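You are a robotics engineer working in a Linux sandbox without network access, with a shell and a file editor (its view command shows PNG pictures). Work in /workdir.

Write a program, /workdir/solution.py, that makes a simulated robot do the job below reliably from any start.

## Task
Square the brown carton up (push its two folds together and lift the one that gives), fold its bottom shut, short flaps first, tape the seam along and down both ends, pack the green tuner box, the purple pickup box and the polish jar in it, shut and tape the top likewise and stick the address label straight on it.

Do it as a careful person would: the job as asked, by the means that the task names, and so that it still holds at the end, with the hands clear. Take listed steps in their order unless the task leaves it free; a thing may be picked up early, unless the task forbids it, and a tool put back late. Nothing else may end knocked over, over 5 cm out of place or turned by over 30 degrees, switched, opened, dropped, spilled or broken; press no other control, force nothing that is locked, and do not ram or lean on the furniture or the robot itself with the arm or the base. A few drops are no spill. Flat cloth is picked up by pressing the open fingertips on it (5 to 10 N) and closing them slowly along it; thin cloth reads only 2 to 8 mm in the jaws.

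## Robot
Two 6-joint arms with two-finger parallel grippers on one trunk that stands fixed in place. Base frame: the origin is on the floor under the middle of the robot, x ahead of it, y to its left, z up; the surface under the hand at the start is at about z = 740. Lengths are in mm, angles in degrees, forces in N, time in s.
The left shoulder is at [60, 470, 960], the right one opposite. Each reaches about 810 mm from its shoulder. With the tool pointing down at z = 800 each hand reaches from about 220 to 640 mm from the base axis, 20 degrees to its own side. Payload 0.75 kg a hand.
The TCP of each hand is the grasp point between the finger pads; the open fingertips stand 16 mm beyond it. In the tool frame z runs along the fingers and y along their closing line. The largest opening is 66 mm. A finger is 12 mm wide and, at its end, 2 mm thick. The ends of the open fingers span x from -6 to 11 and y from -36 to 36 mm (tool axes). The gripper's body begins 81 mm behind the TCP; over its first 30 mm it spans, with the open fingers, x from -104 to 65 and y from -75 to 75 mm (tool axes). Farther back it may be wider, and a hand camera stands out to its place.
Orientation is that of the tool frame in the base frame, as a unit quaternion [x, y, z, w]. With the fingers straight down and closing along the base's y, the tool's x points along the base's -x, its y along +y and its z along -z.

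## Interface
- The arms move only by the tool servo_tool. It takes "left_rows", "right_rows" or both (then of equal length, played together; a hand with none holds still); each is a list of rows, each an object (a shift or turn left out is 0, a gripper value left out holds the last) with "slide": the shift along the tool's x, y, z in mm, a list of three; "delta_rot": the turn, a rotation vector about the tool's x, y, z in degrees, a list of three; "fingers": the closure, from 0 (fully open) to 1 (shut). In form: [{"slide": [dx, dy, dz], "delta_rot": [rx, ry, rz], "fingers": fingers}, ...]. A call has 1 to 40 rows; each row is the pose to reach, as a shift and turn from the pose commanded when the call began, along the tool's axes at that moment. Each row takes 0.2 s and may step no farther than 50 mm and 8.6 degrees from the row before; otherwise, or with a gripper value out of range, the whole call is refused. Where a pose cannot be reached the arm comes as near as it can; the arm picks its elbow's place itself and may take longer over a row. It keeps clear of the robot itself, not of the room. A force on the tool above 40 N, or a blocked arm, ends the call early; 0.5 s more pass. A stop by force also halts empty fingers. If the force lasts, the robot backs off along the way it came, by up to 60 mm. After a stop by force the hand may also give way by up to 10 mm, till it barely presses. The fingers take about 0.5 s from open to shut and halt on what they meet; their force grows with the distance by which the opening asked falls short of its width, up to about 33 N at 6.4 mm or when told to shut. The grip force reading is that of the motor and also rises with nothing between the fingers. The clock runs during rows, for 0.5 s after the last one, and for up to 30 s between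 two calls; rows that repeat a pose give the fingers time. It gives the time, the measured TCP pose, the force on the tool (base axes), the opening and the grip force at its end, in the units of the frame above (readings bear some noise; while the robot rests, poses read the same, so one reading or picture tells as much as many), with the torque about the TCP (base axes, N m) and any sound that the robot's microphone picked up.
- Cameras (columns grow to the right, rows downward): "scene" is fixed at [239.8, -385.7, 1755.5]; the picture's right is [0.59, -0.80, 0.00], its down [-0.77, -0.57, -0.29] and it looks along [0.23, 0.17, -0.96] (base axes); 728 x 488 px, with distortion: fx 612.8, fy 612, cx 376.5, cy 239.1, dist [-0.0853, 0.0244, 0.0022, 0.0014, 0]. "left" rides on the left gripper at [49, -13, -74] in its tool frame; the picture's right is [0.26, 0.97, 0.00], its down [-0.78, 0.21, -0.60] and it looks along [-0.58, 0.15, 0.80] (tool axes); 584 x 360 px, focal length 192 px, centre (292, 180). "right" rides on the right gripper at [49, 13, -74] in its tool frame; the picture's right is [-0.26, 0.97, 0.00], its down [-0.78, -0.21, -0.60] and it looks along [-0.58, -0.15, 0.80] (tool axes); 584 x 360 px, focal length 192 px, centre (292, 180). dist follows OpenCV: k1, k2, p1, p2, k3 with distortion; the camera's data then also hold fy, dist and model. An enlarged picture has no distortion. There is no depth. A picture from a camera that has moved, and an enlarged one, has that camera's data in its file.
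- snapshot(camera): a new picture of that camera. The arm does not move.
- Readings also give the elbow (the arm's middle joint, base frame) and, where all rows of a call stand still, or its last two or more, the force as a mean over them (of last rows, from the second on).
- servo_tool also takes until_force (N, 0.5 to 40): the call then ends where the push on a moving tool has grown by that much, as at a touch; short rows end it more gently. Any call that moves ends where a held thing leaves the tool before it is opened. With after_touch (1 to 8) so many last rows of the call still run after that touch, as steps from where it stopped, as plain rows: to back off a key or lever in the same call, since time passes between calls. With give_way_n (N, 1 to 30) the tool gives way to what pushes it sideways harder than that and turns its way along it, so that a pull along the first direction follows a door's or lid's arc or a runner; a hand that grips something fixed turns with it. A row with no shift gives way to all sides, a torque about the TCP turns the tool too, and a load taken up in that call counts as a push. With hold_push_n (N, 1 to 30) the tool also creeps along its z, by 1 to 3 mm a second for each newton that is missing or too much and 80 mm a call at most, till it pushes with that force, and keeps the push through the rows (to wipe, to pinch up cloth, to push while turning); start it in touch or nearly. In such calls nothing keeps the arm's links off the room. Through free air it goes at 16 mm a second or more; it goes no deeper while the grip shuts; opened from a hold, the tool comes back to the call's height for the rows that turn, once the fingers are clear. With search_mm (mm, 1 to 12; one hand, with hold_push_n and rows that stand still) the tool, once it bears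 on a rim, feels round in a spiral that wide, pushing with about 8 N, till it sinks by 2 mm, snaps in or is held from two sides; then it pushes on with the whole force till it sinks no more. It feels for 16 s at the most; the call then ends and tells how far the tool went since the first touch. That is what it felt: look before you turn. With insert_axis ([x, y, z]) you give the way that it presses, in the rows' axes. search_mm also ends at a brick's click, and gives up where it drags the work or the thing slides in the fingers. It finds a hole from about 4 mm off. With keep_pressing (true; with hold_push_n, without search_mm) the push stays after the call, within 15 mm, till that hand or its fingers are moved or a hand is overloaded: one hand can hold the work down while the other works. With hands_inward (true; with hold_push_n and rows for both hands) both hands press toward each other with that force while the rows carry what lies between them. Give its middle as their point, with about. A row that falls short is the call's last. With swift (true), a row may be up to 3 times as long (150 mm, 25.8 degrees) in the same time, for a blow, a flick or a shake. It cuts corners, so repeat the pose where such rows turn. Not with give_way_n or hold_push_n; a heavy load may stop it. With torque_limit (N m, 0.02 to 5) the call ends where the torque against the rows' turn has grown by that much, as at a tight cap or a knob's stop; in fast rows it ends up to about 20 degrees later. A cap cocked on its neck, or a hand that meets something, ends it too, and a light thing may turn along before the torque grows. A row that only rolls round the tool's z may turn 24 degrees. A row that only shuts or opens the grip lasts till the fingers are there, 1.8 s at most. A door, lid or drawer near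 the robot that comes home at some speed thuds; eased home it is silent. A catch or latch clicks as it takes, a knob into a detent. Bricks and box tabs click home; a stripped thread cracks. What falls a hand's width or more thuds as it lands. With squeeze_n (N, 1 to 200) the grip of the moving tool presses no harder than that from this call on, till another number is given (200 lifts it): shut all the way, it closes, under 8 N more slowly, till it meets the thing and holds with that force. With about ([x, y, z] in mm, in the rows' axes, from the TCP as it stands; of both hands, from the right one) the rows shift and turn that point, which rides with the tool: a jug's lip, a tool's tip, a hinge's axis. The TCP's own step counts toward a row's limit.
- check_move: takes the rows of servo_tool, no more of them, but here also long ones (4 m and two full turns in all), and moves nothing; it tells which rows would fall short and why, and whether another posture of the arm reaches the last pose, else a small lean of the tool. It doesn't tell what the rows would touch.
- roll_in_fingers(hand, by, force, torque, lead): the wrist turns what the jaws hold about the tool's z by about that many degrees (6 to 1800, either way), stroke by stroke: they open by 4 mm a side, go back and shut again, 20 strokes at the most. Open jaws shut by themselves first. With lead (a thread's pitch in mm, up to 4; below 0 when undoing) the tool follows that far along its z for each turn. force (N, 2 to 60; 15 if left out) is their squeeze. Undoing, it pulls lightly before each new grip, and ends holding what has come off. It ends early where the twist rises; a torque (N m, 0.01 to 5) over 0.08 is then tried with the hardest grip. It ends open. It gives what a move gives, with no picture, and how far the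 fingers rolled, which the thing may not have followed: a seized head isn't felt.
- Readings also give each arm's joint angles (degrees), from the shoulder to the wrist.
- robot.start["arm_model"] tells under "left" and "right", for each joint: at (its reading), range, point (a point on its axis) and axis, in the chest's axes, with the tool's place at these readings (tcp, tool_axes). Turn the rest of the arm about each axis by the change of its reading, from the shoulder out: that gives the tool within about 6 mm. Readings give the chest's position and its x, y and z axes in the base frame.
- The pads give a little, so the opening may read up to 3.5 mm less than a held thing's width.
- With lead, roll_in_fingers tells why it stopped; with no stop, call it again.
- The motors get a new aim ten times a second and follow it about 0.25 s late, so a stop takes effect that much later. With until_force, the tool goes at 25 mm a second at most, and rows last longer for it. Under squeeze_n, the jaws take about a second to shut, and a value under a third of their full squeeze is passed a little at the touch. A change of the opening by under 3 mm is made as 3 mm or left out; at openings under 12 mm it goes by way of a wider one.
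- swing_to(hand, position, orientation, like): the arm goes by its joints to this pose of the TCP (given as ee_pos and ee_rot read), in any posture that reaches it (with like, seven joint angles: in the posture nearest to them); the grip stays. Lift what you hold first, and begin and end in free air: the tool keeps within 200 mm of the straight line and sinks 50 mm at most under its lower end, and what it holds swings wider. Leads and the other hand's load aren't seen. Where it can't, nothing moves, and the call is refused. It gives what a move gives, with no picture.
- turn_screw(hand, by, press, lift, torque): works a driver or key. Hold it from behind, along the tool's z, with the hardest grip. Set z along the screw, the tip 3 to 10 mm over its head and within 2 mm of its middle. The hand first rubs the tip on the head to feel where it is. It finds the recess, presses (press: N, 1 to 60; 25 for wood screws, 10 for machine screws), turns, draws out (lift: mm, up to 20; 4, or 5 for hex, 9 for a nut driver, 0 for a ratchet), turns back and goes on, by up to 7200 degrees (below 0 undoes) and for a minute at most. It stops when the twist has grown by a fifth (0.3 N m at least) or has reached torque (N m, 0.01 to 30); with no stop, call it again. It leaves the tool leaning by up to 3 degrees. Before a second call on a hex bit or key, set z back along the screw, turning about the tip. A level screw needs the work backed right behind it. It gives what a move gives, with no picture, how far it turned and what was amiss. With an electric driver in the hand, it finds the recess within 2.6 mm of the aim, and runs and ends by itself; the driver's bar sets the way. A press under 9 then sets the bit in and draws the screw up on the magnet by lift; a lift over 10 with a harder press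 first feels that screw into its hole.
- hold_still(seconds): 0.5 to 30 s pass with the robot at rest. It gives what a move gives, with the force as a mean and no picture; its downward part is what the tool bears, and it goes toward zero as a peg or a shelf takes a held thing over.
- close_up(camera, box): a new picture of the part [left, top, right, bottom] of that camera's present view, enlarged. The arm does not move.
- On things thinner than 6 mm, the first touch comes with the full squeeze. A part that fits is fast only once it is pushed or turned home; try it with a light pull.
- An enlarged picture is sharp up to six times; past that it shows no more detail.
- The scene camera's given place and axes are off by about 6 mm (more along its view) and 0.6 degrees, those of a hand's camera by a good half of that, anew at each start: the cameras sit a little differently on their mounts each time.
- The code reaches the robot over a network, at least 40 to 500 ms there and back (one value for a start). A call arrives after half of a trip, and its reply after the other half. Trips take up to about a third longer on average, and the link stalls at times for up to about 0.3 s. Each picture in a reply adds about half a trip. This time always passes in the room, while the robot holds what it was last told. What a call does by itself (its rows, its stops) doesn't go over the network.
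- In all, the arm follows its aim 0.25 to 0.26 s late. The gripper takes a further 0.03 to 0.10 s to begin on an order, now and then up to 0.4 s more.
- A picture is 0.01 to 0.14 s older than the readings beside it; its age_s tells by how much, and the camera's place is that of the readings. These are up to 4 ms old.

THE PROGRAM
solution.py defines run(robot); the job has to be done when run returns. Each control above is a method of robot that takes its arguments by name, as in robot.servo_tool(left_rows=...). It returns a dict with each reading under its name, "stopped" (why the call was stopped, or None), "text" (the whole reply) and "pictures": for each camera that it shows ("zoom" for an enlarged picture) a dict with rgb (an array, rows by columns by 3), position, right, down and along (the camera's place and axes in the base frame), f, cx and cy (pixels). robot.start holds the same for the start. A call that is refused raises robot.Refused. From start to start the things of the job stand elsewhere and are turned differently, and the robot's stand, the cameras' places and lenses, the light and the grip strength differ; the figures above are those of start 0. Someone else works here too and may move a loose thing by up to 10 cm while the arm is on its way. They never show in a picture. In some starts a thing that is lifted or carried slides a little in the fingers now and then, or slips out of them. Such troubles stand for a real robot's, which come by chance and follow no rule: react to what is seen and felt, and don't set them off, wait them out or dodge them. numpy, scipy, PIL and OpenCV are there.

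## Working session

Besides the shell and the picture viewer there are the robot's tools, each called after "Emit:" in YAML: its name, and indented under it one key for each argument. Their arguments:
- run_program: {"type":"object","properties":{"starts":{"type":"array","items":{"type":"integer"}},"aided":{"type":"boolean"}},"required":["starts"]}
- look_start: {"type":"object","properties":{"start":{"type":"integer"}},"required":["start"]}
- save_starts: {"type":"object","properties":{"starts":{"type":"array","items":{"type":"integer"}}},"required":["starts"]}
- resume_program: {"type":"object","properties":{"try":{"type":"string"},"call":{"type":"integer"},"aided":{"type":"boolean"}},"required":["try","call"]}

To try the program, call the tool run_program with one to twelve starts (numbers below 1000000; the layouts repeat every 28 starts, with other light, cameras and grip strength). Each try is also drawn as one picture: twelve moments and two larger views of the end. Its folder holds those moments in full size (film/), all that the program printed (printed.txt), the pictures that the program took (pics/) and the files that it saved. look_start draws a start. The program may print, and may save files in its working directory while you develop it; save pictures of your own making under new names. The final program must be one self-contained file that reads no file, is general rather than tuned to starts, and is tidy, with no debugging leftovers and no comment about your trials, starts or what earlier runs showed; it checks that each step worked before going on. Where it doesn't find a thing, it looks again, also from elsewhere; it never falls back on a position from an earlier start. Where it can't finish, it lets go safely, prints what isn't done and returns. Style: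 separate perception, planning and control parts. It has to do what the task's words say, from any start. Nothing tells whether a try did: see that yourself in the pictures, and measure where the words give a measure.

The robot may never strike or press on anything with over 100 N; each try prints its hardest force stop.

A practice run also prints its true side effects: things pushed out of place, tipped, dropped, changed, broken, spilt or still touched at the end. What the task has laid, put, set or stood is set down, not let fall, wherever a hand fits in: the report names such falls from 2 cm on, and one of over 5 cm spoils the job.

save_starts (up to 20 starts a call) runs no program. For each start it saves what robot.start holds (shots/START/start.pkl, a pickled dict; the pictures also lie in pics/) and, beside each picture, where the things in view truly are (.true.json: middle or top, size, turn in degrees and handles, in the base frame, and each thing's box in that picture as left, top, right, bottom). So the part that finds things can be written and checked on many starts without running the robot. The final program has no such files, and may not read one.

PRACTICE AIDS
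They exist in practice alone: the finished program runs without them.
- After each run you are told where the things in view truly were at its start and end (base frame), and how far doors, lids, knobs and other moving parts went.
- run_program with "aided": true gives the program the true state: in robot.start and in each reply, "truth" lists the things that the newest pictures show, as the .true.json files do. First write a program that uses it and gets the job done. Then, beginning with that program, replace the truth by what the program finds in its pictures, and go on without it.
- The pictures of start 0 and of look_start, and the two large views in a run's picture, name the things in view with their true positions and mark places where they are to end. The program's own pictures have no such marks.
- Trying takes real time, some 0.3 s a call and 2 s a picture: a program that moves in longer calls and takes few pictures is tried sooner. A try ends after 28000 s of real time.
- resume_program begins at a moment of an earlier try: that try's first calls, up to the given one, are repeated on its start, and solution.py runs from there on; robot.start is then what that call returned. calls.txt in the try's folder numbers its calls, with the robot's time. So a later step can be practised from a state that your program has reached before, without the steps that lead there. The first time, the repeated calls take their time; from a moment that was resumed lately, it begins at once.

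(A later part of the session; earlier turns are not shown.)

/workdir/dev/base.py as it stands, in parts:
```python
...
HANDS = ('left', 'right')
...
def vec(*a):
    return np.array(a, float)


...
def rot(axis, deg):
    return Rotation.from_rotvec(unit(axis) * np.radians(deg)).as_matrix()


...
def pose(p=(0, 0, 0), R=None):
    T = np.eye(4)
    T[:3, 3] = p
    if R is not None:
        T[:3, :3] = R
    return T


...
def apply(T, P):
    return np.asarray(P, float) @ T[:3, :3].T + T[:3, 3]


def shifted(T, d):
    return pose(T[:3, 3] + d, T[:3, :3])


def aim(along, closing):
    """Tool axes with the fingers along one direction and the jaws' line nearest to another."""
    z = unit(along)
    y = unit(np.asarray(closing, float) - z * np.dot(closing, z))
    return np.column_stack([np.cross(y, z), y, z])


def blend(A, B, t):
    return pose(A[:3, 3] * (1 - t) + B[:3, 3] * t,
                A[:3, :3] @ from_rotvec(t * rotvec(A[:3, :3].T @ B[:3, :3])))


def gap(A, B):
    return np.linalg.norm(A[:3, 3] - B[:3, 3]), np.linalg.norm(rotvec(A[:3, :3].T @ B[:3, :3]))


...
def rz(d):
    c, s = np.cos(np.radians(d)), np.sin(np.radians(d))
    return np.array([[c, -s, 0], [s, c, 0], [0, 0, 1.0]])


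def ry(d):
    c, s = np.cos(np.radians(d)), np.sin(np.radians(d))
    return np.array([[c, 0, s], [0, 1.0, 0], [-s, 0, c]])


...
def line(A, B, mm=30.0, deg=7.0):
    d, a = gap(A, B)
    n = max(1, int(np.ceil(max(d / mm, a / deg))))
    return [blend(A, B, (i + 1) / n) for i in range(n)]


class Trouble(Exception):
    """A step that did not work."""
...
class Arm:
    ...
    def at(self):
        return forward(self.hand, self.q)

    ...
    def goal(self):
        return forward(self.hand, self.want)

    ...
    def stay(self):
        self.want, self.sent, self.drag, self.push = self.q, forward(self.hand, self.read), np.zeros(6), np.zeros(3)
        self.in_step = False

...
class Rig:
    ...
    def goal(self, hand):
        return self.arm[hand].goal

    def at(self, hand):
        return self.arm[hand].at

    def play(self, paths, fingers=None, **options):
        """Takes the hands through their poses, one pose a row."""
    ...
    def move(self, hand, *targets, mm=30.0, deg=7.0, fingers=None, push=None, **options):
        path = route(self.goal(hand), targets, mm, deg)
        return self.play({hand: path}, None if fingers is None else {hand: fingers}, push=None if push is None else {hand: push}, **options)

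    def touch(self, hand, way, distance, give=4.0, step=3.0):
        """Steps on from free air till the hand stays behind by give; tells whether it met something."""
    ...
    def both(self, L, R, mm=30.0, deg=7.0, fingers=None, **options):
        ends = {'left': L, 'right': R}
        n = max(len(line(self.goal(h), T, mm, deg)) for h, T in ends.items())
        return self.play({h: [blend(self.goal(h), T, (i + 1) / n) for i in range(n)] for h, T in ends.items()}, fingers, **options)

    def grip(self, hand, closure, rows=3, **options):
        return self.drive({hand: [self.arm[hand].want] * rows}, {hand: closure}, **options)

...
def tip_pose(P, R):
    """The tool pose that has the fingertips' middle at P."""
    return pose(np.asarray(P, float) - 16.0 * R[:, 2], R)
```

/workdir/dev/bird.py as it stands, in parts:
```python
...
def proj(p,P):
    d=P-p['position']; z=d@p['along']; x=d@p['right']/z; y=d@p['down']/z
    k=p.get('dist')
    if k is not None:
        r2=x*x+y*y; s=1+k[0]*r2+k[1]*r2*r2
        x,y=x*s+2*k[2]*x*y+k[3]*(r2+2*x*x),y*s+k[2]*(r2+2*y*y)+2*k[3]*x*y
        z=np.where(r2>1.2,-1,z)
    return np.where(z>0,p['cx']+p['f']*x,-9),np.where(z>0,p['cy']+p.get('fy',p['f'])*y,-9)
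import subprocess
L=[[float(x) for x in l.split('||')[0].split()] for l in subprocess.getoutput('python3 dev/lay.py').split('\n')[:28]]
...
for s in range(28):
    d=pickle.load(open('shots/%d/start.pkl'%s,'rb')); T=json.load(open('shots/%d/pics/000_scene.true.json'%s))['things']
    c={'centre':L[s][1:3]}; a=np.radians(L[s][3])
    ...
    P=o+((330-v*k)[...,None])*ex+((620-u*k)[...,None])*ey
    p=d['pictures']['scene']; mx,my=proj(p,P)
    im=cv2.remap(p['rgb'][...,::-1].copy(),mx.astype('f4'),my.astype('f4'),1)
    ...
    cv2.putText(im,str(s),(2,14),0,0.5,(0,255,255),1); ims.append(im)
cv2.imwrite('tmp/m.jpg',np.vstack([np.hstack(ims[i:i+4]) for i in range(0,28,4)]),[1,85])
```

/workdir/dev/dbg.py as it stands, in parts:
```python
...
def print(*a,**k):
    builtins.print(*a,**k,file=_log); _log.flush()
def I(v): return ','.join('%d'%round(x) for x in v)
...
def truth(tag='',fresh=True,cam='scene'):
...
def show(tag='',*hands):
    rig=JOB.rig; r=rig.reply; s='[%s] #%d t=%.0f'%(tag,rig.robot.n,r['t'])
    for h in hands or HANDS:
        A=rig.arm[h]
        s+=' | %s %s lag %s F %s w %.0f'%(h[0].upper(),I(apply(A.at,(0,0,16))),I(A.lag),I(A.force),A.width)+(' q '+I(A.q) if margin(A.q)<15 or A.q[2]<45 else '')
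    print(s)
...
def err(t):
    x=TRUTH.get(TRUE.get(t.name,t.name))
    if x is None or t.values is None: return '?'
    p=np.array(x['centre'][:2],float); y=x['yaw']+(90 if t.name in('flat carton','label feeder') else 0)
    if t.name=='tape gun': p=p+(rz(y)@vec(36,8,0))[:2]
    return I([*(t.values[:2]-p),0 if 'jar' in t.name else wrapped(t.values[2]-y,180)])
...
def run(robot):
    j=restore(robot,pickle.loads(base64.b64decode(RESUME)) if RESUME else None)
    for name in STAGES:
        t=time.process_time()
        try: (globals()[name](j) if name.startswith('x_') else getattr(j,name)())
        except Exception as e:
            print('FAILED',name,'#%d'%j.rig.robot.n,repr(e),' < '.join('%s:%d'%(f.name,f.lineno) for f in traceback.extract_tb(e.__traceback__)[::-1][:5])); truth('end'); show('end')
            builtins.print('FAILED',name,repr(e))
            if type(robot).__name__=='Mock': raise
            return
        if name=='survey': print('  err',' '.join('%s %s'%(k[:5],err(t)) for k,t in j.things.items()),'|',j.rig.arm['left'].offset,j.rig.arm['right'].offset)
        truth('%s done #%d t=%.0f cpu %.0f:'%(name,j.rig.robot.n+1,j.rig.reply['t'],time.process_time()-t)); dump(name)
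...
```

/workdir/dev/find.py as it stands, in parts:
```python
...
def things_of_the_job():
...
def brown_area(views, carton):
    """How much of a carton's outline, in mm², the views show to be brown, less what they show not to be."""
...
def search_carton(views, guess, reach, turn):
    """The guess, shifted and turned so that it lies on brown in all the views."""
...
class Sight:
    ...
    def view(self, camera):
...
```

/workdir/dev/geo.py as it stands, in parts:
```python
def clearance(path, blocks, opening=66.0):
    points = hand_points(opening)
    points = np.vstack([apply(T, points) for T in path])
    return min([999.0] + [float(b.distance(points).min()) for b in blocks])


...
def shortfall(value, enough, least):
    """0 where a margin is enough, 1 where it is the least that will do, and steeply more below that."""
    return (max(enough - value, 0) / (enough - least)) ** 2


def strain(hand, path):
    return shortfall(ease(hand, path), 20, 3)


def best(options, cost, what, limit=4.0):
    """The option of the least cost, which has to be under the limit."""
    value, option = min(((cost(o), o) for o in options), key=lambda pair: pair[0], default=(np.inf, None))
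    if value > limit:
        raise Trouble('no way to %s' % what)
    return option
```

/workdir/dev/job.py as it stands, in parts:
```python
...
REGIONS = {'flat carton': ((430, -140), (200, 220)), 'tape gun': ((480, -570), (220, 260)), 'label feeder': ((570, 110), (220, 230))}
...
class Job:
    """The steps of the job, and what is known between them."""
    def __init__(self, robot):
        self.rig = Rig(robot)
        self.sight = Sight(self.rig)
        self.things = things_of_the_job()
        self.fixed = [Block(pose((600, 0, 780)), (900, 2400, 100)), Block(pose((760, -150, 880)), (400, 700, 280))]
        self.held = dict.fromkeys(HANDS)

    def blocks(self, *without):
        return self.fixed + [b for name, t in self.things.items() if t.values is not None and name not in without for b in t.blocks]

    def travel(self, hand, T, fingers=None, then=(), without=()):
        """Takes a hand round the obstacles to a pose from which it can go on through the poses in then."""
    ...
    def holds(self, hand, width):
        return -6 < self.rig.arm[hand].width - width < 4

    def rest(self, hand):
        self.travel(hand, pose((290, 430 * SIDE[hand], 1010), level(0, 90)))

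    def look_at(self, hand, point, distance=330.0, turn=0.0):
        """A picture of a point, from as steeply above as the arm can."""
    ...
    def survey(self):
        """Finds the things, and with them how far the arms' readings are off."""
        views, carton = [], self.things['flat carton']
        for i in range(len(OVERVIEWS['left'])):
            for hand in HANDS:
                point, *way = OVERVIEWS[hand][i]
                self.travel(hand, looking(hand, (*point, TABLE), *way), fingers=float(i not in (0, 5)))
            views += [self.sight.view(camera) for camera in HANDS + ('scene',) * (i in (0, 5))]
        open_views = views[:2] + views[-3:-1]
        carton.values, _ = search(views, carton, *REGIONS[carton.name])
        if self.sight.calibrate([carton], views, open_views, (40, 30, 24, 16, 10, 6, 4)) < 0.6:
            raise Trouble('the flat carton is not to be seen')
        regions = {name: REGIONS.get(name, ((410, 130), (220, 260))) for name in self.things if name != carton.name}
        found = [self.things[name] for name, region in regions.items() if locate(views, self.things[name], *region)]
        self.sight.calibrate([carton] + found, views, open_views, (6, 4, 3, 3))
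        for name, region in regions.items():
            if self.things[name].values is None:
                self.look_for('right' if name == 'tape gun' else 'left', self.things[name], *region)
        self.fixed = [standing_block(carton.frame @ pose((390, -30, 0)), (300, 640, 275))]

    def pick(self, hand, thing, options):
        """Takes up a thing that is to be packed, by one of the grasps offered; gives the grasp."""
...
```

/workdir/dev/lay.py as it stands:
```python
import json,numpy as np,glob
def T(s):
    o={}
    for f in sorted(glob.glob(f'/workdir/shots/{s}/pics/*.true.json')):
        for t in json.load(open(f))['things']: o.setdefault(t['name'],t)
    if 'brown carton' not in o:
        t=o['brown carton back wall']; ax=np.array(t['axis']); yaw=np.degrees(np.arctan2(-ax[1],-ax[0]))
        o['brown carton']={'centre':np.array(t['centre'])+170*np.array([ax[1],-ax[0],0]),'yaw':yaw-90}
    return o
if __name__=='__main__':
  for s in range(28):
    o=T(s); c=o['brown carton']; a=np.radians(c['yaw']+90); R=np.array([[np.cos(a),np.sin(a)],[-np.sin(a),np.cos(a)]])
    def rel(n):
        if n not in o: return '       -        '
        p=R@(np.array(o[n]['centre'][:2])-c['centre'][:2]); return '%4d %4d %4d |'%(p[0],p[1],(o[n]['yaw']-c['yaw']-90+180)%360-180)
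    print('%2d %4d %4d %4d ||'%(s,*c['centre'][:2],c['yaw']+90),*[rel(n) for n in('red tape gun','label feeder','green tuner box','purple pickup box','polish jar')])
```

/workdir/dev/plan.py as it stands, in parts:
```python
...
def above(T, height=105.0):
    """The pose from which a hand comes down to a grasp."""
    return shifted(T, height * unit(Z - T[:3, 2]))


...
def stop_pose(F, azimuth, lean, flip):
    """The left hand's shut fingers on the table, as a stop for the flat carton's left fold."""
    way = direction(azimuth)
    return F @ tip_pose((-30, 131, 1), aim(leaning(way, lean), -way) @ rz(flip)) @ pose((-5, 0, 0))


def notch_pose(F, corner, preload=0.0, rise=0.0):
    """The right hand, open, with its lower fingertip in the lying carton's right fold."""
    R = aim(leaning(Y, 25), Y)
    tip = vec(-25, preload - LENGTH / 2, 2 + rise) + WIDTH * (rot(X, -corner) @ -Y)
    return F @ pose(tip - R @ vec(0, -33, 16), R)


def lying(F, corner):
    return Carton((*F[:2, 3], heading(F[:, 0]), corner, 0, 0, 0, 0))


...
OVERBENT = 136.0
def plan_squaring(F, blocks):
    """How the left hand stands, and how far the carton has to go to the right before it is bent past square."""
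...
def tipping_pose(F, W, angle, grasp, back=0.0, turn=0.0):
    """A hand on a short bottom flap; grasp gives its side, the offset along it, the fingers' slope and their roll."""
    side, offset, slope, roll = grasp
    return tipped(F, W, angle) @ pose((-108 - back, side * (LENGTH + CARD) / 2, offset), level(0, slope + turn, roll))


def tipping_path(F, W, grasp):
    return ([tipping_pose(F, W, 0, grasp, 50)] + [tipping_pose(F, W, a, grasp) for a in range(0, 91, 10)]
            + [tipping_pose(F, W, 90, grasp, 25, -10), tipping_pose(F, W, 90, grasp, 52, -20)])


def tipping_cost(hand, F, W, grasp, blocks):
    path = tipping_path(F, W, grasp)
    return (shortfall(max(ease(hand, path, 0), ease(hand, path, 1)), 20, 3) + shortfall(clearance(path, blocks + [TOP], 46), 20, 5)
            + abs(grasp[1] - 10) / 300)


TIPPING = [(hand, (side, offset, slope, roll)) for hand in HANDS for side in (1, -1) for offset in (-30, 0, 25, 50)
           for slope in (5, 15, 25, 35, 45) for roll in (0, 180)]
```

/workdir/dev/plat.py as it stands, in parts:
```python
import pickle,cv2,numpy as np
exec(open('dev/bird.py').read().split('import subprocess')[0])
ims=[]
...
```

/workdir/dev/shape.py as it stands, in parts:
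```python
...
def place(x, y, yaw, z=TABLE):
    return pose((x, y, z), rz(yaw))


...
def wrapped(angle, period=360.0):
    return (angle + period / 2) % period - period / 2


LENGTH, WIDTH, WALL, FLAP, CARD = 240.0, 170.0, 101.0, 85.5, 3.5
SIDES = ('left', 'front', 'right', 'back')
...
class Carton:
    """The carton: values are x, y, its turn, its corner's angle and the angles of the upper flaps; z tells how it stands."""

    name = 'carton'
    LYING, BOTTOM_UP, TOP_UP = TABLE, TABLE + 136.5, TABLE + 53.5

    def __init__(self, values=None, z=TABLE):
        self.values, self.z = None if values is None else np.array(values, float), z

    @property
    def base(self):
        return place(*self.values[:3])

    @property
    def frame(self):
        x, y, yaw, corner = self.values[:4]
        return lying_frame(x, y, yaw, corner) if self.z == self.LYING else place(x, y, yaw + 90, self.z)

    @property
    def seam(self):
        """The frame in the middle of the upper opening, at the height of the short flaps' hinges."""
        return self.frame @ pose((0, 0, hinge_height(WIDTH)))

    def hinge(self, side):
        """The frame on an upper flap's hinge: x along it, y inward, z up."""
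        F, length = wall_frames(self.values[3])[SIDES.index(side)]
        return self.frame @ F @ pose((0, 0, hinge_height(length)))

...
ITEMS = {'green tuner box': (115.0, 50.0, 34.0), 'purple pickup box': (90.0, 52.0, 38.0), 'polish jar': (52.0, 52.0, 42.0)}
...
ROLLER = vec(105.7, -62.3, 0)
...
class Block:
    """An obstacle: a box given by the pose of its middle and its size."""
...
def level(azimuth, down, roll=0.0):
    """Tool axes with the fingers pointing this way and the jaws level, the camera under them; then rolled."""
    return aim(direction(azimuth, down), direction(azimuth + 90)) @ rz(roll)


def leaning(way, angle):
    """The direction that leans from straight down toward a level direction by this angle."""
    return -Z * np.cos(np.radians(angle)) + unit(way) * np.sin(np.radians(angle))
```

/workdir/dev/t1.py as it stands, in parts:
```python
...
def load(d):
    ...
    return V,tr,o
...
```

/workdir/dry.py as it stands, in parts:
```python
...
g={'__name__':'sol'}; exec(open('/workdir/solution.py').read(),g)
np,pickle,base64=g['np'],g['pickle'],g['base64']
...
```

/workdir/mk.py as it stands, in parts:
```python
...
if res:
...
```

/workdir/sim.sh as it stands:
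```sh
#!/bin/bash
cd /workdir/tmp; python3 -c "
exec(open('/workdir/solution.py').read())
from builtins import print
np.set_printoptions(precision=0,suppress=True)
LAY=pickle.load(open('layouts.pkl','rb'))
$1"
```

```bash
cd /workdir; cat >> dev/plan.py <<'E'


def on_flap(H, angle, height, along=0.0):
    """A point on the outside of a flap that is folded in by this angle."""
    return apply(H @ pose(R=rot(X, -angle)), (along, -CARD / 2, height))


def flap_pose(H, grasp, angle, turn, opening=CARD, height=62.0):
    """A hand astride a flap, the outer fingertip on it; grasp gives the place along the hinge, the lean along it and the roll."""
    along, lean, roll = grasp
    R = H[:3, :3] @ rot(X, -turn) @ rot(Y, lean) @ aim(-Z, Y) @ rz(roll)
    return pose(on_flap(H, angle, height, along) + opening / 2 * (H[:3, :3] @ rot(X, -turn) @ Y) - 16 * R[:, 2], R)


def fold_stages(pinched, end):
    """Rows of flap angle, hand's turn, opening and height that go on from a pinch: the jaws open, and one finger pushes."""
    opening = [(pinched + 2, pinched, 10, 62), (pinched + 5, pinched - 2, 17, 61), (pinched + 9, pinched - 5, 24, 60)]
    return opening + [(a, np.interp(a, (pinched + 13, 85), (pinched - 9, 0)), 30, 58) for a in np.linspace(pinched + 13, end, 9)]


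def upright_flap(carton, side):
    return Block(carton.hinge(side) @ pose((0, 0, FLAP / 2)), (LENGTH, CARD, FLAP))


def short_fold_cost(hand, carton, side, grasp, end, blocks):
    H = carton.hinge(side)
    path = [flap_pose(H, grasp, 0, 0, height=107)] + [flap_pose(H, grasp, a, a) for a in (0, 16, 32, 48)]
    path += [flap_pose(H, grasp, *row) for row in fold_stages(48, end)[3::2]]
    return (strain(hand, path) + shortfall(clearance(path[3:], [upright_flap(carton, s) for s in ('front', 'back')], 30), 10, 3)
            + shortfall(clearance(path, blocks, 30), 30, 10) + abs(grasp[1]) / 60)


SHORT_FOLDS = [(hand, (along, lean, roll)) for hand in HANDS for along in (-20, -10, 0, 10, 20) for lean in (-15, 0, 15) for roll in (0, 180)]


def from_right(U, point, lean=35.0, azimuth=0.0):
    """The right hand with its fingertips at a point over the carton, coming from the right end."""
    return U @ tip_pose(point, rz(azimuth) @ aim(leaning(X, lean), -Y))


def from_left(U, point, lean=45.0, azimuth=0.0):
    return U @ tip_pose(point, rz(azimuth) @ aim(leaning(-X, lean), -Y))


def low_pinch(H, angle, height=-4.0, along=80.0):
    """The left hand on the back flap, down at its hinge, so that the inner finger keeps the short flap down."""
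    return H @ pose(R=rot(X, -angle)) @ tip_pose((along, 0, height), aim(leaning(-X, 45), -Y))


def front_push(carton, angle, lean=30.0, azimuth=-60.0):
    """The right hand's shut fingers on the outside of the front flap."""
    R = carton.seam[:3, :3] @ rz(azimuth) @ aim(leaning(X, lean), -Y)
    return tip_pose(on_flap(carton.hinge('front'), angle, np.interp(angle, (0, 90), (64, 54)), 50), R)


GUN_GRASP = pose((-80, -22.5, -3), ry(-29.5) @ np.diag([1.0, -1, -1]))


def gun_pose(U, x, z, lean, y=0.0):
    """The tool pose that has the gun's roller at a point by the seam, its handle leaning toward the left end."""
    down = -(ry(lean) @ Z)
    R = np.column_stack([down, np.cross(Y, down), Y])
    return U @ pose(vec(x, y, z) - R @ ROLLER, R) @ GUN_GRASP
E
./mk.py survey; ./sim.sh "
def show(name,f):
    print(name)
    for yaw in (20,35,50,65):
        print('  yaw',yaw,' | '.join(' '.join('%3d'%f(x,y,yaw) for y in (-230,-180,-130,-80)) for x in (360,400,440,480)))
for z in (Carton.BOTTOM_UP,Carton.TOP_UP):
    C=lambda x,y,yaw: Carton((x,y,yaw,90,0,0,0,0),z)
    E=lambda h,P: max(ease(h,P,0),ease(h,P,1))
    print('=====',z)
    show('pin',lambda *w:E('right',[from_right(C(*w).seam,(-87,28,h)) for h in (100,-14)]))
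    show('low',lambda *w:E('left',[low_pinch(C(*w).hinge('back'),a,h) for a,h in ((0,105),(0,40),(0,-4),(20,-4),(42,-4),(42,60))]))
    show('front',lambda *w:E('right',[front_push(C(*w),a) for a in (0,45,90)]))
    show('hold',lambda *w:E('left',[from_left(C(*w).seam,(x,0,h)) for x,h in ((80,9),(15,9),(15,70))]))
    show('tape top',lambda *w:E('right',[gun_pose(C(*w).seam,*p) for p in ((-160,-60,-25),(-131,26,-15),(-40,18,-12),(40,18,-12),(110,18,-12))]))
    show('tape end',lambda *w:E('right',[gun_pose(C(*w).seam,*p) for p in ((110,18,-12),(131,16,20),(136,0,55),(136,-55,55))]))
    for s in ('left','right'): show('short '+s+' x10',lambda *w:10*min(short_fold_cost(h,C(*w),s,g,104,[]) for h,g in SHORT_FOLDS))
"
```

```text
===== 876.5
pin
  yaw 20  37  41  43  43 |  35  39  42  44 |  32  36  38  40 |  29  32  34  35
  yaw 35  28  31  33  35 |  25  27  29  30 |  20  23  24  24 |  14  16  16  -2
  yaw 50  18  20  21  21 |  14  15  15  13 |   6   6   1 -99 | -99 -99 -99 -99
  yaw 65   8   8   7   1 |   0  -1 -99 -99 | -99 -99 -99 -99 | -99 -99 -99 -99
low
  yaw 20  15   3 -13 -40 | -99   1 -20 -20 | -99   4 -17 -22 | -99 -99  -4 -32
  yaw 35  24  18  11  -6 |  20  20   8  -7 |   5  22  11  -1 | -99  20  17   7
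  yaw 50 -99  25  21  16 | -99  23  20  15 | -99  19  20  14 | -99  14  21  15
  yaw 65 -99 -99  23  34 | -99 -99  21  31 | -99 -99  18  28 | -99 -99  13  27
front
  yaw 20  24  10  -1 -298 |  30  18   7  -2 |  33  24  13   4 |  35  29  19   9
  yaw 35  29  32  32  24 |  36  37  35  30 |  43  40  38  34 |  45  43  42  37
  yaw 50  37  39  42  40 |  45  46  45  44 |  53  51  49  48 |  52  50  47  43
  yaw 65  47  49  52  51 |  49  52  53  48 |  47  49  46  42 |  44  42  39  35
hold
  yaw 20 -99  21  17  14 | -99  12  20  18 | -99 -99  25  23 | -99 -99   7  27
  yaw 35 -99  24  18  13 | -99  12  18  13 | -99 -99  20  14 | -99 -99  15  17
  yaw 50 -99  11  32  27 | -99 -99  28  25 | -99 -99  24  23 | -99 -99   7  23
  yaw 65 -99 -99  25  36 | -99 -99  18  33 | -99 -99  -2  30 | -99 -99 -99  25
tape top
  yaw 20   1   0  -8 -30 |   6  11  -1 -18 |  14  13   7  -8 |  14  15  14   0
  yaw 35  12  14  12  14 |  15  14  14  15 |  16  14  15  15 |  17  15  16  17
  yaw 50  26  19  15  14 |  29  22  17  16 |  31  25  20  18 |  22  24  24  22
  yaw 65  34  34  29  24 |  24  24  24  21 | -99 -99 -99 -99 | -99 -99 -99 -99
tape end
  yaw 20  24  22 -99 -99 |  23  21 -99 -99 |  19  19 -99 -99 |  16  14 -99 -99
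  yaw 35   4  17  20  11 | -10  11  17  13 | -21  -1  15  11 | -26  -9   7   5
  yaw 50 -34 -31 -16   0 | -33 -37 -26 -11 | -38 -37 -29 -16 | -31 -33 -27 -17
  yaw 65 -33 -36 -37 -35 | -15 -27 -32 -31 | -32 -23 -19 -22 | -11 -30 -28 -15
short left x10
  yaw 20   0   0   1   7 |   0   0   2  21 |   0   2   7 490 |   0   2  17 490
  yaw 35   0   0   0   2 |   0   0   0   3 |   0   0   2   7 |   0   1   4  25
  yaw 50   0   0   0   0 |   0   0   0   2 |   0   0   0   2 |   0   0   2   7
  yaw 65   0   0   0   0 |   0   0   0   0 |   0   0   0   1 |   1   2   2   3
short right x10
  yaw 20   0   0   0   1 |   0   0   0   2 |   0   0   0   2 |   0   0   1   3
  yaw 35   0   0   0   0 |   0   0   0   0 |   0   0   0   2 |   0   2   2   7
  yaw 50   0   0   0   0 |   0   0   0   2 |   0   0   2   7 |   2   2   7  24
  yaw 65   0   0   0   2 |   0   0   2   7 |   2   2   7  26 |   7  13 490 490
===== 793.5
pin
  yaw 20  39  41  44  44 |  44  44  44  41 |  41  40  38  36 |  35  34  32  29
  yaw 35  40  43  41  38 |  37  38  36  33 |  33  31  29  26 |  26  24  22  18
  yaw 50  31  33  33  29 |  26  28  26  22 |  20  21  18  13 |  11   9 -99 -99
  yaw 65  22  22  21  19 |  15  15  12 -99 |   5 -99 -99 -99 | -99 -99 -99 -99
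low
  yaw 20   7 -11 -19  -5 |   3 -19 -20  -1 | -99 -22  -7   2 | -99 -12 -15   7
  yaw 35  14   6  -6 -29 |  14   4 -27   1 |  10   5 -23   1 |   5  12  -9 -28
  yaw 50   2  19  14  11 | -99  17  12   7 | -99  15  10   5 | -99  11  11   4
  yaw 65 -99 -99   8   8 | -99 -99  16  25 | -99 -99  14  22 | -99 -99  10  20
front
  yaw 20  12  10   0 -296 |  16  13  11  -1 |  19  17  16   7 |  22  20  20  13
  yaw 35  18  21  18  17 |  25  24  22  21 |  30  28  26  25 |  34  31  30  30
  yaw 50  27  29  30  28 |  35  35  33  32 |  42  39  38  37 |  45  43  40  37
  yaw 65  38  40  41  40 |  47  47  45  41 |  44  42  39  36 |  38  36  33  29
hold
  yaw 20   4  10   6   5 | -99  14  10  10 | -99   8  15  14 | -99 -99  14  18
  yaw 35 -99  13   7   3 | -99  14   7   1 | -99   9   8   2 | -99 -99  11   5
  yaw 50 -99  15  24  20 | -99  10  22  17 | -99 -99  19  15 | -99 -99  14  13
  yaw 65 -99 -99  20  20 | -99 -99  17  27 | -99 -99  12  24 | -99 -99   6  20
tape top
  yaw 20   6  -8   7 -18 |   1  -1   2   1 |  -2   1   0   4 |  -2   1 -18  -2
  yaw 35   0   0   0   0 |   0   0  -5   0 |   3  -3  -4 -12 |   7   1 -14  -6
  yaw 50  17   8   1  -3 |  21  13   7   2 |  24  17  11   7 |  18  20  15  11
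  yaw 65  25  29  22  17 |  19  20  19  18 |   5   6   5  -6 | -99 -99 -99 -99
tape end
  yaw 20  20  16 -99 -99 |  14  15 -99 -99 |   9  14 -99 -99 |   5  11 -99 -99
  yaw 35   0   5  11  11 |   0   0   5  10 |   3 -32   1   6 |   7  -9   0   5
  yaw 50   2   8   1 -29 |   6  11   7  -8 |  10  14  11  -6 |  10  14   6 -12
  yaw 65   0   6  11  15 |  -3   7  10  13 |   0   0   4   5 |   3   0 -25 -16
short left x10
  yaw 20   0   0   0   2 |   0   0   0   2 |   0   0   2   7 |   0   0   2  27
  yaw 35   0   0   0   0 |   0   0   0   0 |   0   0   0   2 |   0   0   2   7
  yaw 50   0   0   0   0 |   0   0   0   0 |   0   0   0   0 |   0   0   0   2
  yaw 65   0   0   0   0 |   0   0   0   0 |   0   0   0   1 |   0   0   2   3
short right x10
  yaw 20   0   0   0   0 |   0   0   0   0 |   0   0   0   2 |   0   0   0   3
  yaw 35   0   0   0   0 |   0   0   0   0 |   0   0   0   0 |   0   0   0   2
  yaw 50   0   0   0   0 |   0   0   0   0 |   0   0   0   2 |   0   0   2   6
  yaw 65   0   0   0   0 |   0   0   0   2 |   0   0   2   4 |   2   2   7  25
```

```bash
cd /workdir; python3 - <<'E'
s=open('dev/job.py').read()
s=s.replace('''        self.things = things_of_the_job()
''','''        self.things = dict(things_of_the_job(), carton=Carton())
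''')
s=s.replace('''    def blocks(self, *without):''','''    @property
    def carton(self):
        return self.things['carton']

    def blocks(self, *without):''')
s=s.replace('''        regions = {name: REGIONS.get(name, ((410, 130), (220, 260))) for name in self.things if name != carton.name}''',
'''        regions = {name: REGIONS.get(name, ((410, 130), (220, 260))) for name in ('tape gun', 'label feeder', *ITEMS)}''')
s=s.replace('''(300, 640, 275))]
''','''(300, 640, 275))]
        self.things['carton'], carton.values = lying(carton.frame, 2.0), None
''')
s+='''
    def see_carton(self, *hands, flaps=3.0, others=(), stay=()):
        """Looks at the carton with these hands, and with those that stay; others are what else it may be like."""
        for attempt in range(3):
            middle = self.carton.frame[:3, 3]
            views = [self.look_at(h, middle, 400 + 70 * attempt, (0, 25, -25)[attempt]) for h in hands]
            views += [self.sight.view(camera) for camera in (*stay, 'scene')]
            carton, agreement = fit_carton(views, self.carton, flaps)
            if agreement < 0.7:
                guesses = [search_carton(views, guess, 144, 35) for guess in (self.carton, *others)]
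                carton, agreement = max([(carton, agreement), fit_carton(views, max(guesses, key=lambda c: brown_area(views, c)), flaps)],
                                        key=lambda pair: pair[1])
            if agreement > 0.55:
                moved = gap(carton.frame, self.carton.frame)
                self.things['carton'] = carton
                return moved[0] < 20 and moved[1] < 10
        raise Trouble('the carton is not to be seen')

    def slide_flat(self, F):
        """Presses on the flat carton and slides it to this place."""
        rig, here = self.rig, self.carton.base
        grasps = [pose((0, -85, 26), level(a, 90)) for a in range(0, 360, 30)]
        grasp = best(grasps, lambda g: strain('right', [above(here @ g), here @ g, F @ g]), 'slide the carton')
        self.travel('right', above(here @ grasp), 0, [here @ grasp])
        if self.see_carton(stay=['right']):
            rig.move('right', shifted(here @ grasp, 10 * Z), mm=20)
            rig.touch('right', -Z, 24, 3)
            height = rig.goal('right')[2, 3] - (here @ grasp)[2, 3]
            rig.move('right', shifted(here @ grasp, height * Z), push=-3 * Z)
            show('pressed','right')
            rig.move('right', shifted(F @ grasp, height * Z), mm=8, deg=2)
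            show('slid','right')
            rig.move('right', shifted(F @ grasp, 20 * Z), above(F @ grasp), push=0 * Z)
            self.carton.values[:3] = lying(F, 0).values[:3]

    def lift_fold(self):
        """Pushes the lying carton's folds together, lifts the right one, and bends the corners past square so that they stay."""
        rig, corner = self.rig, self.carton.values[3]
        corner = corner if corner > 9 else 2.0
        way, slide = plan_squaring(self.carton.base, self.blocks('carton'))
        print('plan',way,slide)
        stop = stop_pose(self.carton.base, *way)
        self.travel('left', shifted(stop, 60 * Z), 1, [stop])
        self.travel('right', notch_pose(self.carton.base, corner, -14, 70), 0)
        if not self.see_carton(stay=HANDS):
            return
        F = self.carton.base
        rig.both(shifted(stop_pose(F, *way), 12 * Z), notch_pose(F, corner, -14, 10), mm=15)
        if not rig.touch('left', -Z, 30, 6):
            raise Trouble('the left hand does not find the table')
        rise = 0.0
        if corner < 9:
            rig.touch('right', -Z, 30, 2.5, 2)
            rise = rig.at('right')[2, 3] - notch_pose(F, corner)[2, 3] + 1
        show('down')
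        rig.move('right', notch_pose(F, corner, -14, rise))
        if rig.touch('right', F[:3, 1], 60, 4):
            F = F @ pose((0, (rig.at('right') - notch_pose(F, corner))[:3, 3] @ F[:3, 1], 0), None) @ pose((0, 0, 0))
            show('met'); print('rise %.1f shift %.1f'%(rise,(F-self.carton.base)[:3,3]@F[:3,1])); truth()
            for lo,hi in ((corner+2,21),(22,91)):
                rig.play({'right': [notch_pose(F, a, np.interp(a, (4, 8, 20, 90), (8, 13, 8, 4)), rise + np.interp(a, (60, 90), (0, -3)))
                                for a in np.arange(lo, hi, 2.0)]}); show('lifted'); truth()
            if slide:
                rig.move('left', shifted(rig.at('left'), 3 * Z))
                rig.both(*(shifted(rig.goal(h), -slide * F[:3, 1]) for h in HANDS), mm=8)
                F = F @ pose((0, -slide, 0))
            rig.move('left', shifted(rig.goal('left'), 12 * F[:3, 1] + 20 * Z), mm=15)
            self.things['carton'] = lying(F, 90.0)
            self.rest('left'); truth('slid')
            rig.play({'right': [notch_pose(F, a, 4, rise - 3) for a in np.linspace(90, OVERBENT, 16)]}); show('over','right'); truth()
            rig.play({'right': [notch_pose(F, a, 4, rise + 2) for a in np.linspace(OVERBENT, 84, 14)]})
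        rig.move('right', shifted(rig.goal('right'), 70 * Z - 20 * F[:3, 1]), mm=15)

    def square_up(self):
        for _ in range(5):
            self.lift_fold()
            self.see_carton(*HANDS, others=[lying(self.carton.base, a) for a in (2, 25, 50, 70, 90)])
            if self.carton.values[3] > 72:
                return
        raise Trouble('the carton would not open')

    def stand_up(self):
        """Takes the squared carton by a short flap and stands it on the work place, its bottom up."""
        rig = self.rig
        for _ in range(5):
            W = place(*self.work)
            blocks = self.blocks('carton')
            hand, grasp = best(TIPPING, lambda o: tipping_cost(o[0], self.carton.base, W, o[1], blocks), 'stand the carton up', 8)
            print('plan',hand,grasp)
            path = tipping_path(self.carton.base, W, grasp)
            self.travel(hand, path[0], 0.3, path[1:])
            if not self.see_carton(stay=[hand]):
                continue
            F, corner = self.carton.base, self.carton.values[3]
            lean = -(grasp[1] + 88.5) / np.tan(np.radians(corner)) * F[:3, 1]
            rig.move(hand, *(shifted(tipping_pose(F, W, 0, grasp, back), lean) for back in (42, 0)), mm=12)
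            rig.grip(hand, 1); show('pinched',hand)
            if self.holds(hand, CARD):
                rig.move(hand, tipping_pose(F, W, 0, grasp), mm=6)
                rig.play({hand: [tipping_pose(F, W, a, grasp) for a in np.arange(2.5, 91, 2.5)]}); show('up',hand); truth()
                self.things['carton'] = Carton((*self.work, 88, 0, 0, 0, 0), Carton.BOTTOM_UP)
            rig.grip(hand, 0.3)
            rig.move(hand, rig.goal(hand) @ pose((0, 0, -25), ry(0)), shifted(rig.goal(hand) @ pose((0, 0, -52)), 0 * Z), mm=12)
            self.see_carton(*HANDS, others=[lying(blend(F, W, k), 88) for k in (0, 1)])
            if self.carton.z == Carton.BOTTOM_UP:
                return
        raise Trouble('the carton could not be stood up')

    def fold_short(self, side, end):
        """Pinches a short flap, bends it in, and pushes it on so far that it stays bent."""
        rig = self.rig
        for _ in range(4):
            blocks = self.blocks('carton')
            hand, grasp = best(SHORT_FOLDS, lambda o: short_fold_cost(o[0], self.carton, side, o[1], end, blocks), 'fold a short flap', 8)
            print('plan',side,hand,grasp)
            H = self.carton.hinge(side)
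            self.travel(hand, flap_pose(H, grasp, 0, 0, height=135), 0.3, [flap_pose(H, grasp, a, a) for a in (0, 48)])
            if not self.see_carton(stay=[hand]):
                continue
            H = self.carton.hinge(side)
            rig.move(hand, *(flap_pose(H, grasp, 0, 0, height=h) for h in (105, 62)), mm=12)
            rig.grip(hand, 1); show('pinched',hand)
            if self.holds(hand, CARD):
                rig.play({hand: [flap_pose(H, grasp, a, a) for a in np.linspace(6, 48, 8)]}, loose=True); truth('48')
                rows = fold_stages(48, end)
                rig.play({hand: [flap_pose(H, grasp, *row) for row in rows]}, {hand: [1, 0.77, 0.66, 0.545]}, loose=True); show('end',hand); truth()
                rig.move(hand, flap_pose(H, grasp, 90, 0, 30, 58), shifted(flap_pose(H, grasp, 90, 0, 30, 58), 115 * Z), mm=20)
                self.carton.values[4 + SIDES.index(side)] = end - 54
                return
            rig.grip(hand, 0.3)
            rig.move(hand, flap_pose(H, grasp, 0, 0, height=135))
        raise Trouble('the %s flap could not be folded' % side)
'''
s=s.replace('''        self.held = dict.fromkeys(HANDS)
''','''        self.held = dict.fromkeys(HANDS)
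        self.work = (430, -150, 45)
''')
s=s.replace("return -6 < self.rig.arm[hand].width - width < 4","return max(width - 6, 0.8) < self.rig.arm[hand].width < width + 4")
open('dev/job.py','w').write(s)
s=open('dev/dbg.py').read()
s+='''
def true_carton():
    t=TRUTH.get('brown carton'); c=JOB.carton
    if t is None or t['n']<JOB.rig.robot.n-4: return '?'
    p=np.array(t['centre'],float); yaw=t['yaw']+90
    w=TRUTH.get('right wall') or TRUTH.get('left wall'); a=w['now']
    if c.z!=Carton.LYING: p=p+rz(yaw)@vec(88.5*np.sin(np.radians(a)),-85*np.cos(np.radians(a)),0)*(1 if c.z==Carton.BOTTOM_UP else -1)
    return I([*(c.values[:2]-p[:2]),wrapped(c.values[2]-yaw,180),c.values[3]-a])
_fit_carton=fit_carton; LAST=[]
def fit_carton(*a,**k):
    r=_fit_carton(*a,**k); LAST.append('%.2f'%r[1]); return r
_see=Job.see_carton
def see(self,*a,**k):
    LAST.clear()
    try: return _see(self,*a,**k)
    finally: print('   see #%d'%self.rig.robot.n,''.join(h[0].upper() for h in a)+''.join(h[0] for h in k.get('stay',())),*LAST,I(self.carton.values),'err',true_carton())
Job.see_carton=see
'''
s=s.replace("' '.join('%s %s'%(k[:5],err(t)) for k,t in j.things.items())","' '.join('%s %s'%(k[:5],err(t)) for k,t in j.things.items() if 'carton' not in k),'carton',true_carton()")
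open('dev/dbg.py','w').write(s)
E
cat > dev/x.py <<'E'
def x_drag(j):
    j.slide_flat(j.carton.base@pose((-50,-30,0),rz(8))); j.see_carton(*HANDS)
def x_short(j):
    j.fold_short('left',104); j.rest('left'); j.rest('right'); j.fold_short('right',104); j.see_carton(*HANDS)
E
cat > dev/dry_more.py <<'E'
g['fit_carton']=lambda v,c,*a:(g['Carton'](c.values,c.z),1)
def _touch(self,hand,way,distance,*a):
    self.move(hand,g['shifted'](self.goal(hand),g['unit'](way)*(distance*0.4))); return True
g['Rig'].touch=_touch
E
./mk.py survey,clear_table,x_drag,square_up,stand_up,x_short x && ./dry.py 18 4
```

```text
FAILED stand_up Trouble('the right hand cannot reach')
18 ["FAILED stand_up #88 Trouble('the right hand cannot reach') play:265 < move:306 < stand_up:1429 < run:1541\n"] plan (-75, 42, 0) 90 plan right (1, 50, 5, 0)
FAILED stand_up Trouble('the right arm finds no way round')
4 ["FAILED stand_up #81 Trouble('the right arm finds no way round') way_round:980 < travel:1220 < stand_up:1417 < run:1541\n"] plan (-90, 42, 0) 30 plan right (-1, 25, 5, 0)
```

```bash
cd /workdir; ./sim.sh "
F=place(445,-165,0)
for W in (place(430,-150,45),):
  c=sorted((tipping_cost(h,F,W,g,[]),h,g) for h,g in TIPPING)
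  for x in c[:4]:
    P=tipping_path(F,W,x[2]); f=int(ease(x[1],P,1)>ease(x[1],P,0)); print(x,f,ease(x[1],P,f)); print(follow(x[1],P,postures(x[1],P[0])[f])[[0,1,4,7,10,12]])
"
```

```text
(np.float64(1.9913463780051925), 'right', (1, 50, 5, 0)) 0 -3.172521872039896
[[ 86.  43. 100. -90.  84. 143.]
 [ 80.  44.  99. -95.  80. 143.]
 [ 76.   3. 119. -70.  44. 101.]
 [ 60.  -6. 107.  -8.  55.  19.]
 [ 54.  55.  15.   1. 115.   9.]
 [ 55.  29.  54.  -3.  82.  10.]]
(np.float64(2.9439095631542953), 'right', (-1, 25, 5, 0)) 1 -8.919541209216845
[[ 81.  36. 152.  81. -86.   7.]
 [ 67.  35. 149.  67. -87.   4.]
 [ 29. -21. 149.  69.  -6. -65.]
 [ 17.  -4. 107.  14.  55. -34.]
 [ 28.  47.  31.  -1. 107. -17.]
 [ 26.  27.  57.   5.  82. -19.]]
(np.float64(2.9439095631542953), 'right', (1, 25, 5, 0)) 0 -8.919541209216845
[[ 86.  47.  99. -90.  84. 146.]
 [ 80.  48.  97. -96.  80. 145.]
 [ 78.   4. 122. -74.  44. 108.]
 [ 62.  -9. 113.  -9.  52.  20.]
 [ 54.  40.  43.   1. 102.   9.]
 [ 56.  22.  64.  -3.  79.  11.]]
(np.float64(3.654818684098984), 'right', (1, 0, 15, 0)) 0 -12.351341028947672
[[ 85.  46.  99. -85.  75. 144.]
 [ 79.  46.  98. -90.  71. 143.]
 [ 76.   4. 120. -59.  42.  95.]
 [ 61.  -7. 111.  -5.  62.  18.]
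 [ 54.  43.  38.   3. 113.  10.]
 [ 55.  25.  60.  -1.  91.  10.]]
```

```bash
cd /workdir; ./sim.sh "
T=[o for o in TIPPING if o[0]=='right' and o[1][3]==0 and o[1][2]<40]
def E(F,W,g):
    P=tipping_path(F,W,g); return min(max(ease('right',P,0),ease('right',P,1)),clearance(P,[TOP],46))
for F in (place(445,-165,0),place(363,-106,4),place(500,-200,-20),place(400,-230,-8),place(484,-165,20),place(330,-230,20),place(490,-70,5)):
  print('F',I(F[:2,3]),int(heading(F[:,0])))
  for yaw in (0,20,45):
    print('  yaw',yaw,' | '.join(' '.join('%3d%s'%max((E(F,place(x,y,yaw),g),'lr'[g[0]<0]) for h,g in T) for y in (-260,-200,-140)) for x in (340,390,440)))
"
```

```text
F 445,-165 0
  yaw 0  14l   7l   6r |   7l   6r   6r |   7l   5r   4r
  yaw 20  14l   7l   7l |   7l   7l   0r |   7l   0r  -4r
  yaw 45  14l   9l   7l |  12l   7l   7l |   7l   7l  -8l
F 363,-106 4
  yaw 0  11r  11r  11r |   8r   7r   5r |   5r   5r   4r
  yaw 20   8r   5r   5r |   5r   5r   0r |  -3r  -9r -22r
  yaw 45   6l   5l  -9r |   5l  -1l -22l |   3l  -9l -47l
F 500,-200 -20
  yaw 0  21r  23r  22r |  19r  18r  16r |  16r  16r  16r
  yaw 20  18r  17l  16r |  17l  16r  16r |  14l  11r  11r
  yaw 45  18l  17l  14l |  17l  17l  12l |  17l  14l   6l
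F 400,-230 -8
  yaw 0   5l   0r   0r |   0r   0r   0r |   0r   0r   0r
  yaw 20   5l   1l   0r |   4l   0r   0r |  -3r  -9r -60l
  yaw 45   6l   5l  -9r |   5l  -1l -20l |   3l  -9l -21l
F 484,-165 20
  yaw 0  15l  10l  -5r |  10l   6l  -4r |   7l   0r  -4r
  yaw 20  14l  10l   8l |  10l  10l   4r |  10l   3r   3r
  yaw 45  15l  10l  10l |  12l  10l  10l |   4l  10l  -8l
F 330,-230 20
  yaw 0   5l  -5l -47l |  -7l -22l -77r | -22l -72l -77r
  yaw 20   5l   1l -22l |   4l -22l -72l |  -9l -47l -75r
  yaw 45   6l   5l  -9l |   5l  -1l -22l |   3l  -9l -47l
F 490,-70 5
  yaw 0  21r  21r  21r |  19r  18r  16r |  16r  14r  13r
  yaw 20  20l  18l  16r |  19l  16l  13r |  16l  10r   8r
  yaw 45  20l  20l  17l |  20l  17l  16l |  19l  16l  -1l
```

```bash
cd /workdir; ./sim.sh "
def tipping_pose(F, W, angle, grasp, back=0.0):
    along,az,roll=grasp
    return tipped(F,W,angle)@tip_pose((-106-back,along,86.75),aim(direction(az),Z)@rz(roll))
def tipping_path(F,W,g): return [tipping_pose(F,W,0,g,50)]+[tipping_pose(F,W,a,g) for a in range(0,91,10)]+[tipping_pose(F,W,90,g,55)]
T=[(h,(al,-SIDE[h]*az,r)) for h in HANDS for al in (-70,0,70) for az in (15,30,45,60) for r in (0,180)]
def E(h,F,W,g):
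    P=tipping_path(F,W,g); return min(max(ease(h,P,0),ease(h,P,1)),clearance(P,[TOP],46))
for F in (place(445,-165,0),place(363,-106,4),place(500,-200,-20),place(400,-230,-8),place(484,-165,20),place(330,-230,20),place(490,-70,5),place(505,-280,-13)):
  print('F',I(F[:2,3]),int(heading(F[:,0])))
  for W in (place(430,-150,45),place(400,-150,45),place(400,-200,30),place(400,-200,0)):
    print('   W',I(W[:2,3]),int(heading(W[:,0])),[(int(e),h[0],g) for e,h,g in sorted([(E(h,F,W,g),h,g) for h,g in T])[::-1][:3]])
"
```

```text
F 445,-165 0
   W 430,-150 45 [(8, 'l', (70, -60.0, 180)), (8, 'l', (70, -60.0, 0)), (-99, 'r', (70, 60.0, 180))]
   W 400,-150 45 [(10, 'l', (70, -60.0, 180)), (10, 'l', (70, -60.0, 0)), (-1, 'r', (70, 60.0, 180))]
   W 400,-200 29 [(12, 'r', (70, 60.0, 180)), (5, 'r', (70, 45.0, 180)), (5, 'l', (70, -45.0, 0))]
   W 400,-200 0 [(12, 'r', (70, 60.0, 180)), (2, 'r', (0, 60.0, 180)), (2, 'r', (0, 60.0, 0))]
F 363,-106 4
   W 430,-150 45 [(0, 'l', (70, -60.0, 180)), (0, 'l', (70, -60.0, 0)), (-99, 'r', (70, 60.0, 180))]
   W 400,-150 45 [(0, 'l', (70, -45.0, 180)), (0, 'l', (70, -45.0, 0)), (0, 'l', (70, -60.0, 180))]
   W 400,-200 29 [(0, 'r', (70, 60.0, 180)), (0, 'r', (70, 45.0, 180)), (0, 'r', (70, 30.0, 180))]
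   W 400,-200 0 [(0, 'r', (70, 60.0, 180)), (0, 'r', (70, 30.0, 180)), (0, 'r', (70, 15.0, 180))]
F 500,-200 -20
   W 430,-150 45 [(-18, 'l', (70, -60.0, 180)), (-18, 'l', (70, -60.0, 0)), (-99, 'r', (70, 60.0, 180))]
   W 400,-150 45 [(2, 'l', (70, -45.0, 180)), (2, 'l', (70, -45.0, 0)), (-1, 'r', (70, 60.0, 180))]
   W 400,-200 29 [(13, 'r', (70, 15.0, 180)), (12, 'r', (70, 60.0, 180)), (10, 'r', (70, 30.0, 180))]
   W 400,-200 0 [(34, 'r', (0, 15.0, 180)), (24, 'r', (70, 30.0, 180)), (21, 'r', (70, 15.0, 180))]
F 400,-230 -8
   W 430,-150 45 [(4, 'l', (70, -60.0, 180)), (4, 'l', (70, -60.0, 0)), (-99, 'r', (70, 60.0, 180))]
   W 400,-150 45 [(4, 'l', (70, -60.0, 180)), (4, 'l', (70, -60.0, 0)), (-1, 'r', (70, 60.0, 180))]
   W 400,-200 29 [(0, 'r', (70, 60.0, 180)), (0, 'r', (70, 30.0, 180)), (0, 'r', (70, 30.0, 0))]
   W 400,-200 0 [(0, 'r', (70, 60.0, 180)), (0, 'r', (70, 30.0, 180)), (0, 'r', (70, 15.0, 180))]
F 484,-165 20
   W 430,-150 45 [(8, 'l', (70, -60.0, 180)), (8, 'l', (70, -60.0, 0)), (-99, 'r', (70, 60.0, 180))]
   W 400,-150 45 [(10, 'r', (70, 60.0, 0)), (10, 'l', (70, -60.0, 180)), (10, 'l', (70, -60.0, 0))]
   W 400,-200 29 [(17, 'r', (-70, 60.0, 0)), (16, 'r', (0, 60.0, 0)), (16, 'r', (70, 60.0, 0))]
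   W 400,-200 0 [(19, 'r', (-70, 60.0, 0)), (16, 'r', (0, 60.0, 180)), (16, 'r', (0, 60.0, 0))]
F 330,-230 20
   W 430,-150 45 [(0, 'l', (70, -60.0, 180)), (0, 'l', (70, -60.0, 0)), (-99, 'r', (70, 60.0, 180))]
   W 400,-150 45 [(0, 'l', (70, -60.0, 180)), (0, 'l', (70, -60.0, 0)), (-61, 'r', (70, 60.0, 180))]
   W 400,-200 29 [(0, 'l', (70, -60.0, 0)), (-2, 'r', (70, 15.0, 180)), (-11, 'l', (70, -45.0, 0))]
   W 400,-200 0 [(-1, 'r', (70, 15.0, 180)), (-22, 'r', (-70, 60.0, 0)), (-36, 'r', (0, 60.0, 0))]
F 490,-70 5
   W 430,-150 45 [(8, 'l', (70, -60.0, 180)), (8, 'l', (70, -60.0, 0)), (-99, 'r', (70, 60.0, 180))]
   W 400,-150 45 [(10, 'l', (70, -60.0, 180)), (10, 'l', (70, -60.0, 0)), (4, 'r', (70, 60.0, 0))]
   W 400,-200 29 [(14, 'l', (70, -45.0, 0)), (14, 'r', (0, 60.0, 0)), (13, 'r', (-70, 60.0, 0))]
   W 400,-200 0 [(32, 'r', (0, 15.0, 180)), (22, 'r', (70, 60.0, 180)), (21, 'r', (0, 60.0, 180))]
F 505,-280 -13
   W 430,-150 45 [(-5, 'l', (70, -60.0, 180)), (-5, 'l', (70, -60.0, 0)), (-99, 'r', (70, 60.0, 180))]
   W 400,-150 45 [(2, 'r', (70, 60.0, 0)), (-1, 'r', (70, 60.0, 180)), (-2, 'l', (70, -60.0, 180))]
   W 400,-200 29 [(10, 'r', (70, 60.0, 180)), (9, 'r', (70, 45.0, 180)), (5, 'r', (70, 15.0, 180))]
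   W 400,-200 0 [(21, 'r', (70, 15.0, 180)), (18, 'r', (70, 30.0, 180)), (14, 'r', (0, 15.0, 180))]
```

```bash
cd /workdir; python3 - <<'E'
import sys; sys.path.insert(0,'dev')
from lay import *
for s in range(28):
    o=T(s); c=o['brown carton']; a=np.radians(c['yaw']+90); R=np.array([[np.cos(a),np.sin(a)],[-np.sin(a),np.cos(a)]])
    n=[k for k in o if 'leaf' in k or 'instr' in k]
    if not n: print(s,'-',end=' ;'); continue
    l=o[n[0]]; print(s,np.round(c['centre'][:2]),round(c['yaw']+90),'leaflet',np.round(l['centre']),round(l['yaw']+90),'rel',np.round(R@(np.array(l['centre'][:2])-c['centre'][:2])))
print(l)
E
```

```text
0 - ;1 - ;2 - ;3 - ;4 - ;5 - ;6 - ;7 - ;8 - ;9 - ;10 - ;11 - ;12 - ;13 - ;14 - ;15 [ 414. -246.] -6 leaflet [ 716. -349.  873.] -10 rel [311. -71.]
16 - ;17 - ;18 [ 384. -204.] 1 leaflet [ 698. -178.  873.] 0 rel [314.  21.]
19 [ 318. -164.] 20 leaflet [ 698. -129.  873.] -12 rel [369. -97.]
20 - ;21 - ;22 - ;23 [ 435. -151.] 6 leaflet [ 766. -179.  873.] 4 rel [326. -62.]
24 - ;25 - ;26 - ;27 - ;{'name': 'leaflet', 'centre': [766.0, -179.0, 873.0], 'size': [420.0, 193.0, 265.0], 'yaw': -86.0, 'tilt': 0, 'foot_top_z': [740.0, 1005.0], 'box': [113, 204, 239, 337]}
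```

```bash
cd /workdir; python3 - <<'E'
import cv2,numpy as np
ims=[]
for s in (19,16,24,18,4,26):
    im=cv2.imread('shots/%d/pics/000_scene.png'%s) if 0 else None
    import pickle
    p=pickle.load(open('shots/%d/start.pkl'%s,'rb'))['pictures']['scene']
    exec(open('dev/bird.py').read().split('import subprocess')[0])
    xs=np.arange(900,100,-1.6); ys=np.arange(450,-850,-2.0)
    P=np.array([[x,y,740] for x in xs for y in ys]); u,v=proj(p,P)
    im=cv2.remap((255*(p['rgb'][...,::-1]/255.)**0.6).astype('u1'),u.reshape(len(xs),-1).astype('f4'),v.reshape(len(xs),-1).astype('f4'),1)
    for x in range(200,900,100): cv2.line(im,(0,int((900-x)/1.6)),(im.shape[1],int((900-x)/1.6)),(0,255,255),1); cv2.putText(im,str(x),(2,int((900-x)/1.6)-2),0,0.4,(0,255,255))
    cv2.putText(im,str(s),(600,20),0,0.7,(0,0,255),2); ims.append(im)
cv2.imwrite('tmp/m.jpg',np.vstack([np.hstack(ims[:3]),np.hstack(ims[3:])]),[1,85])
E
```

```text
(no output)
```

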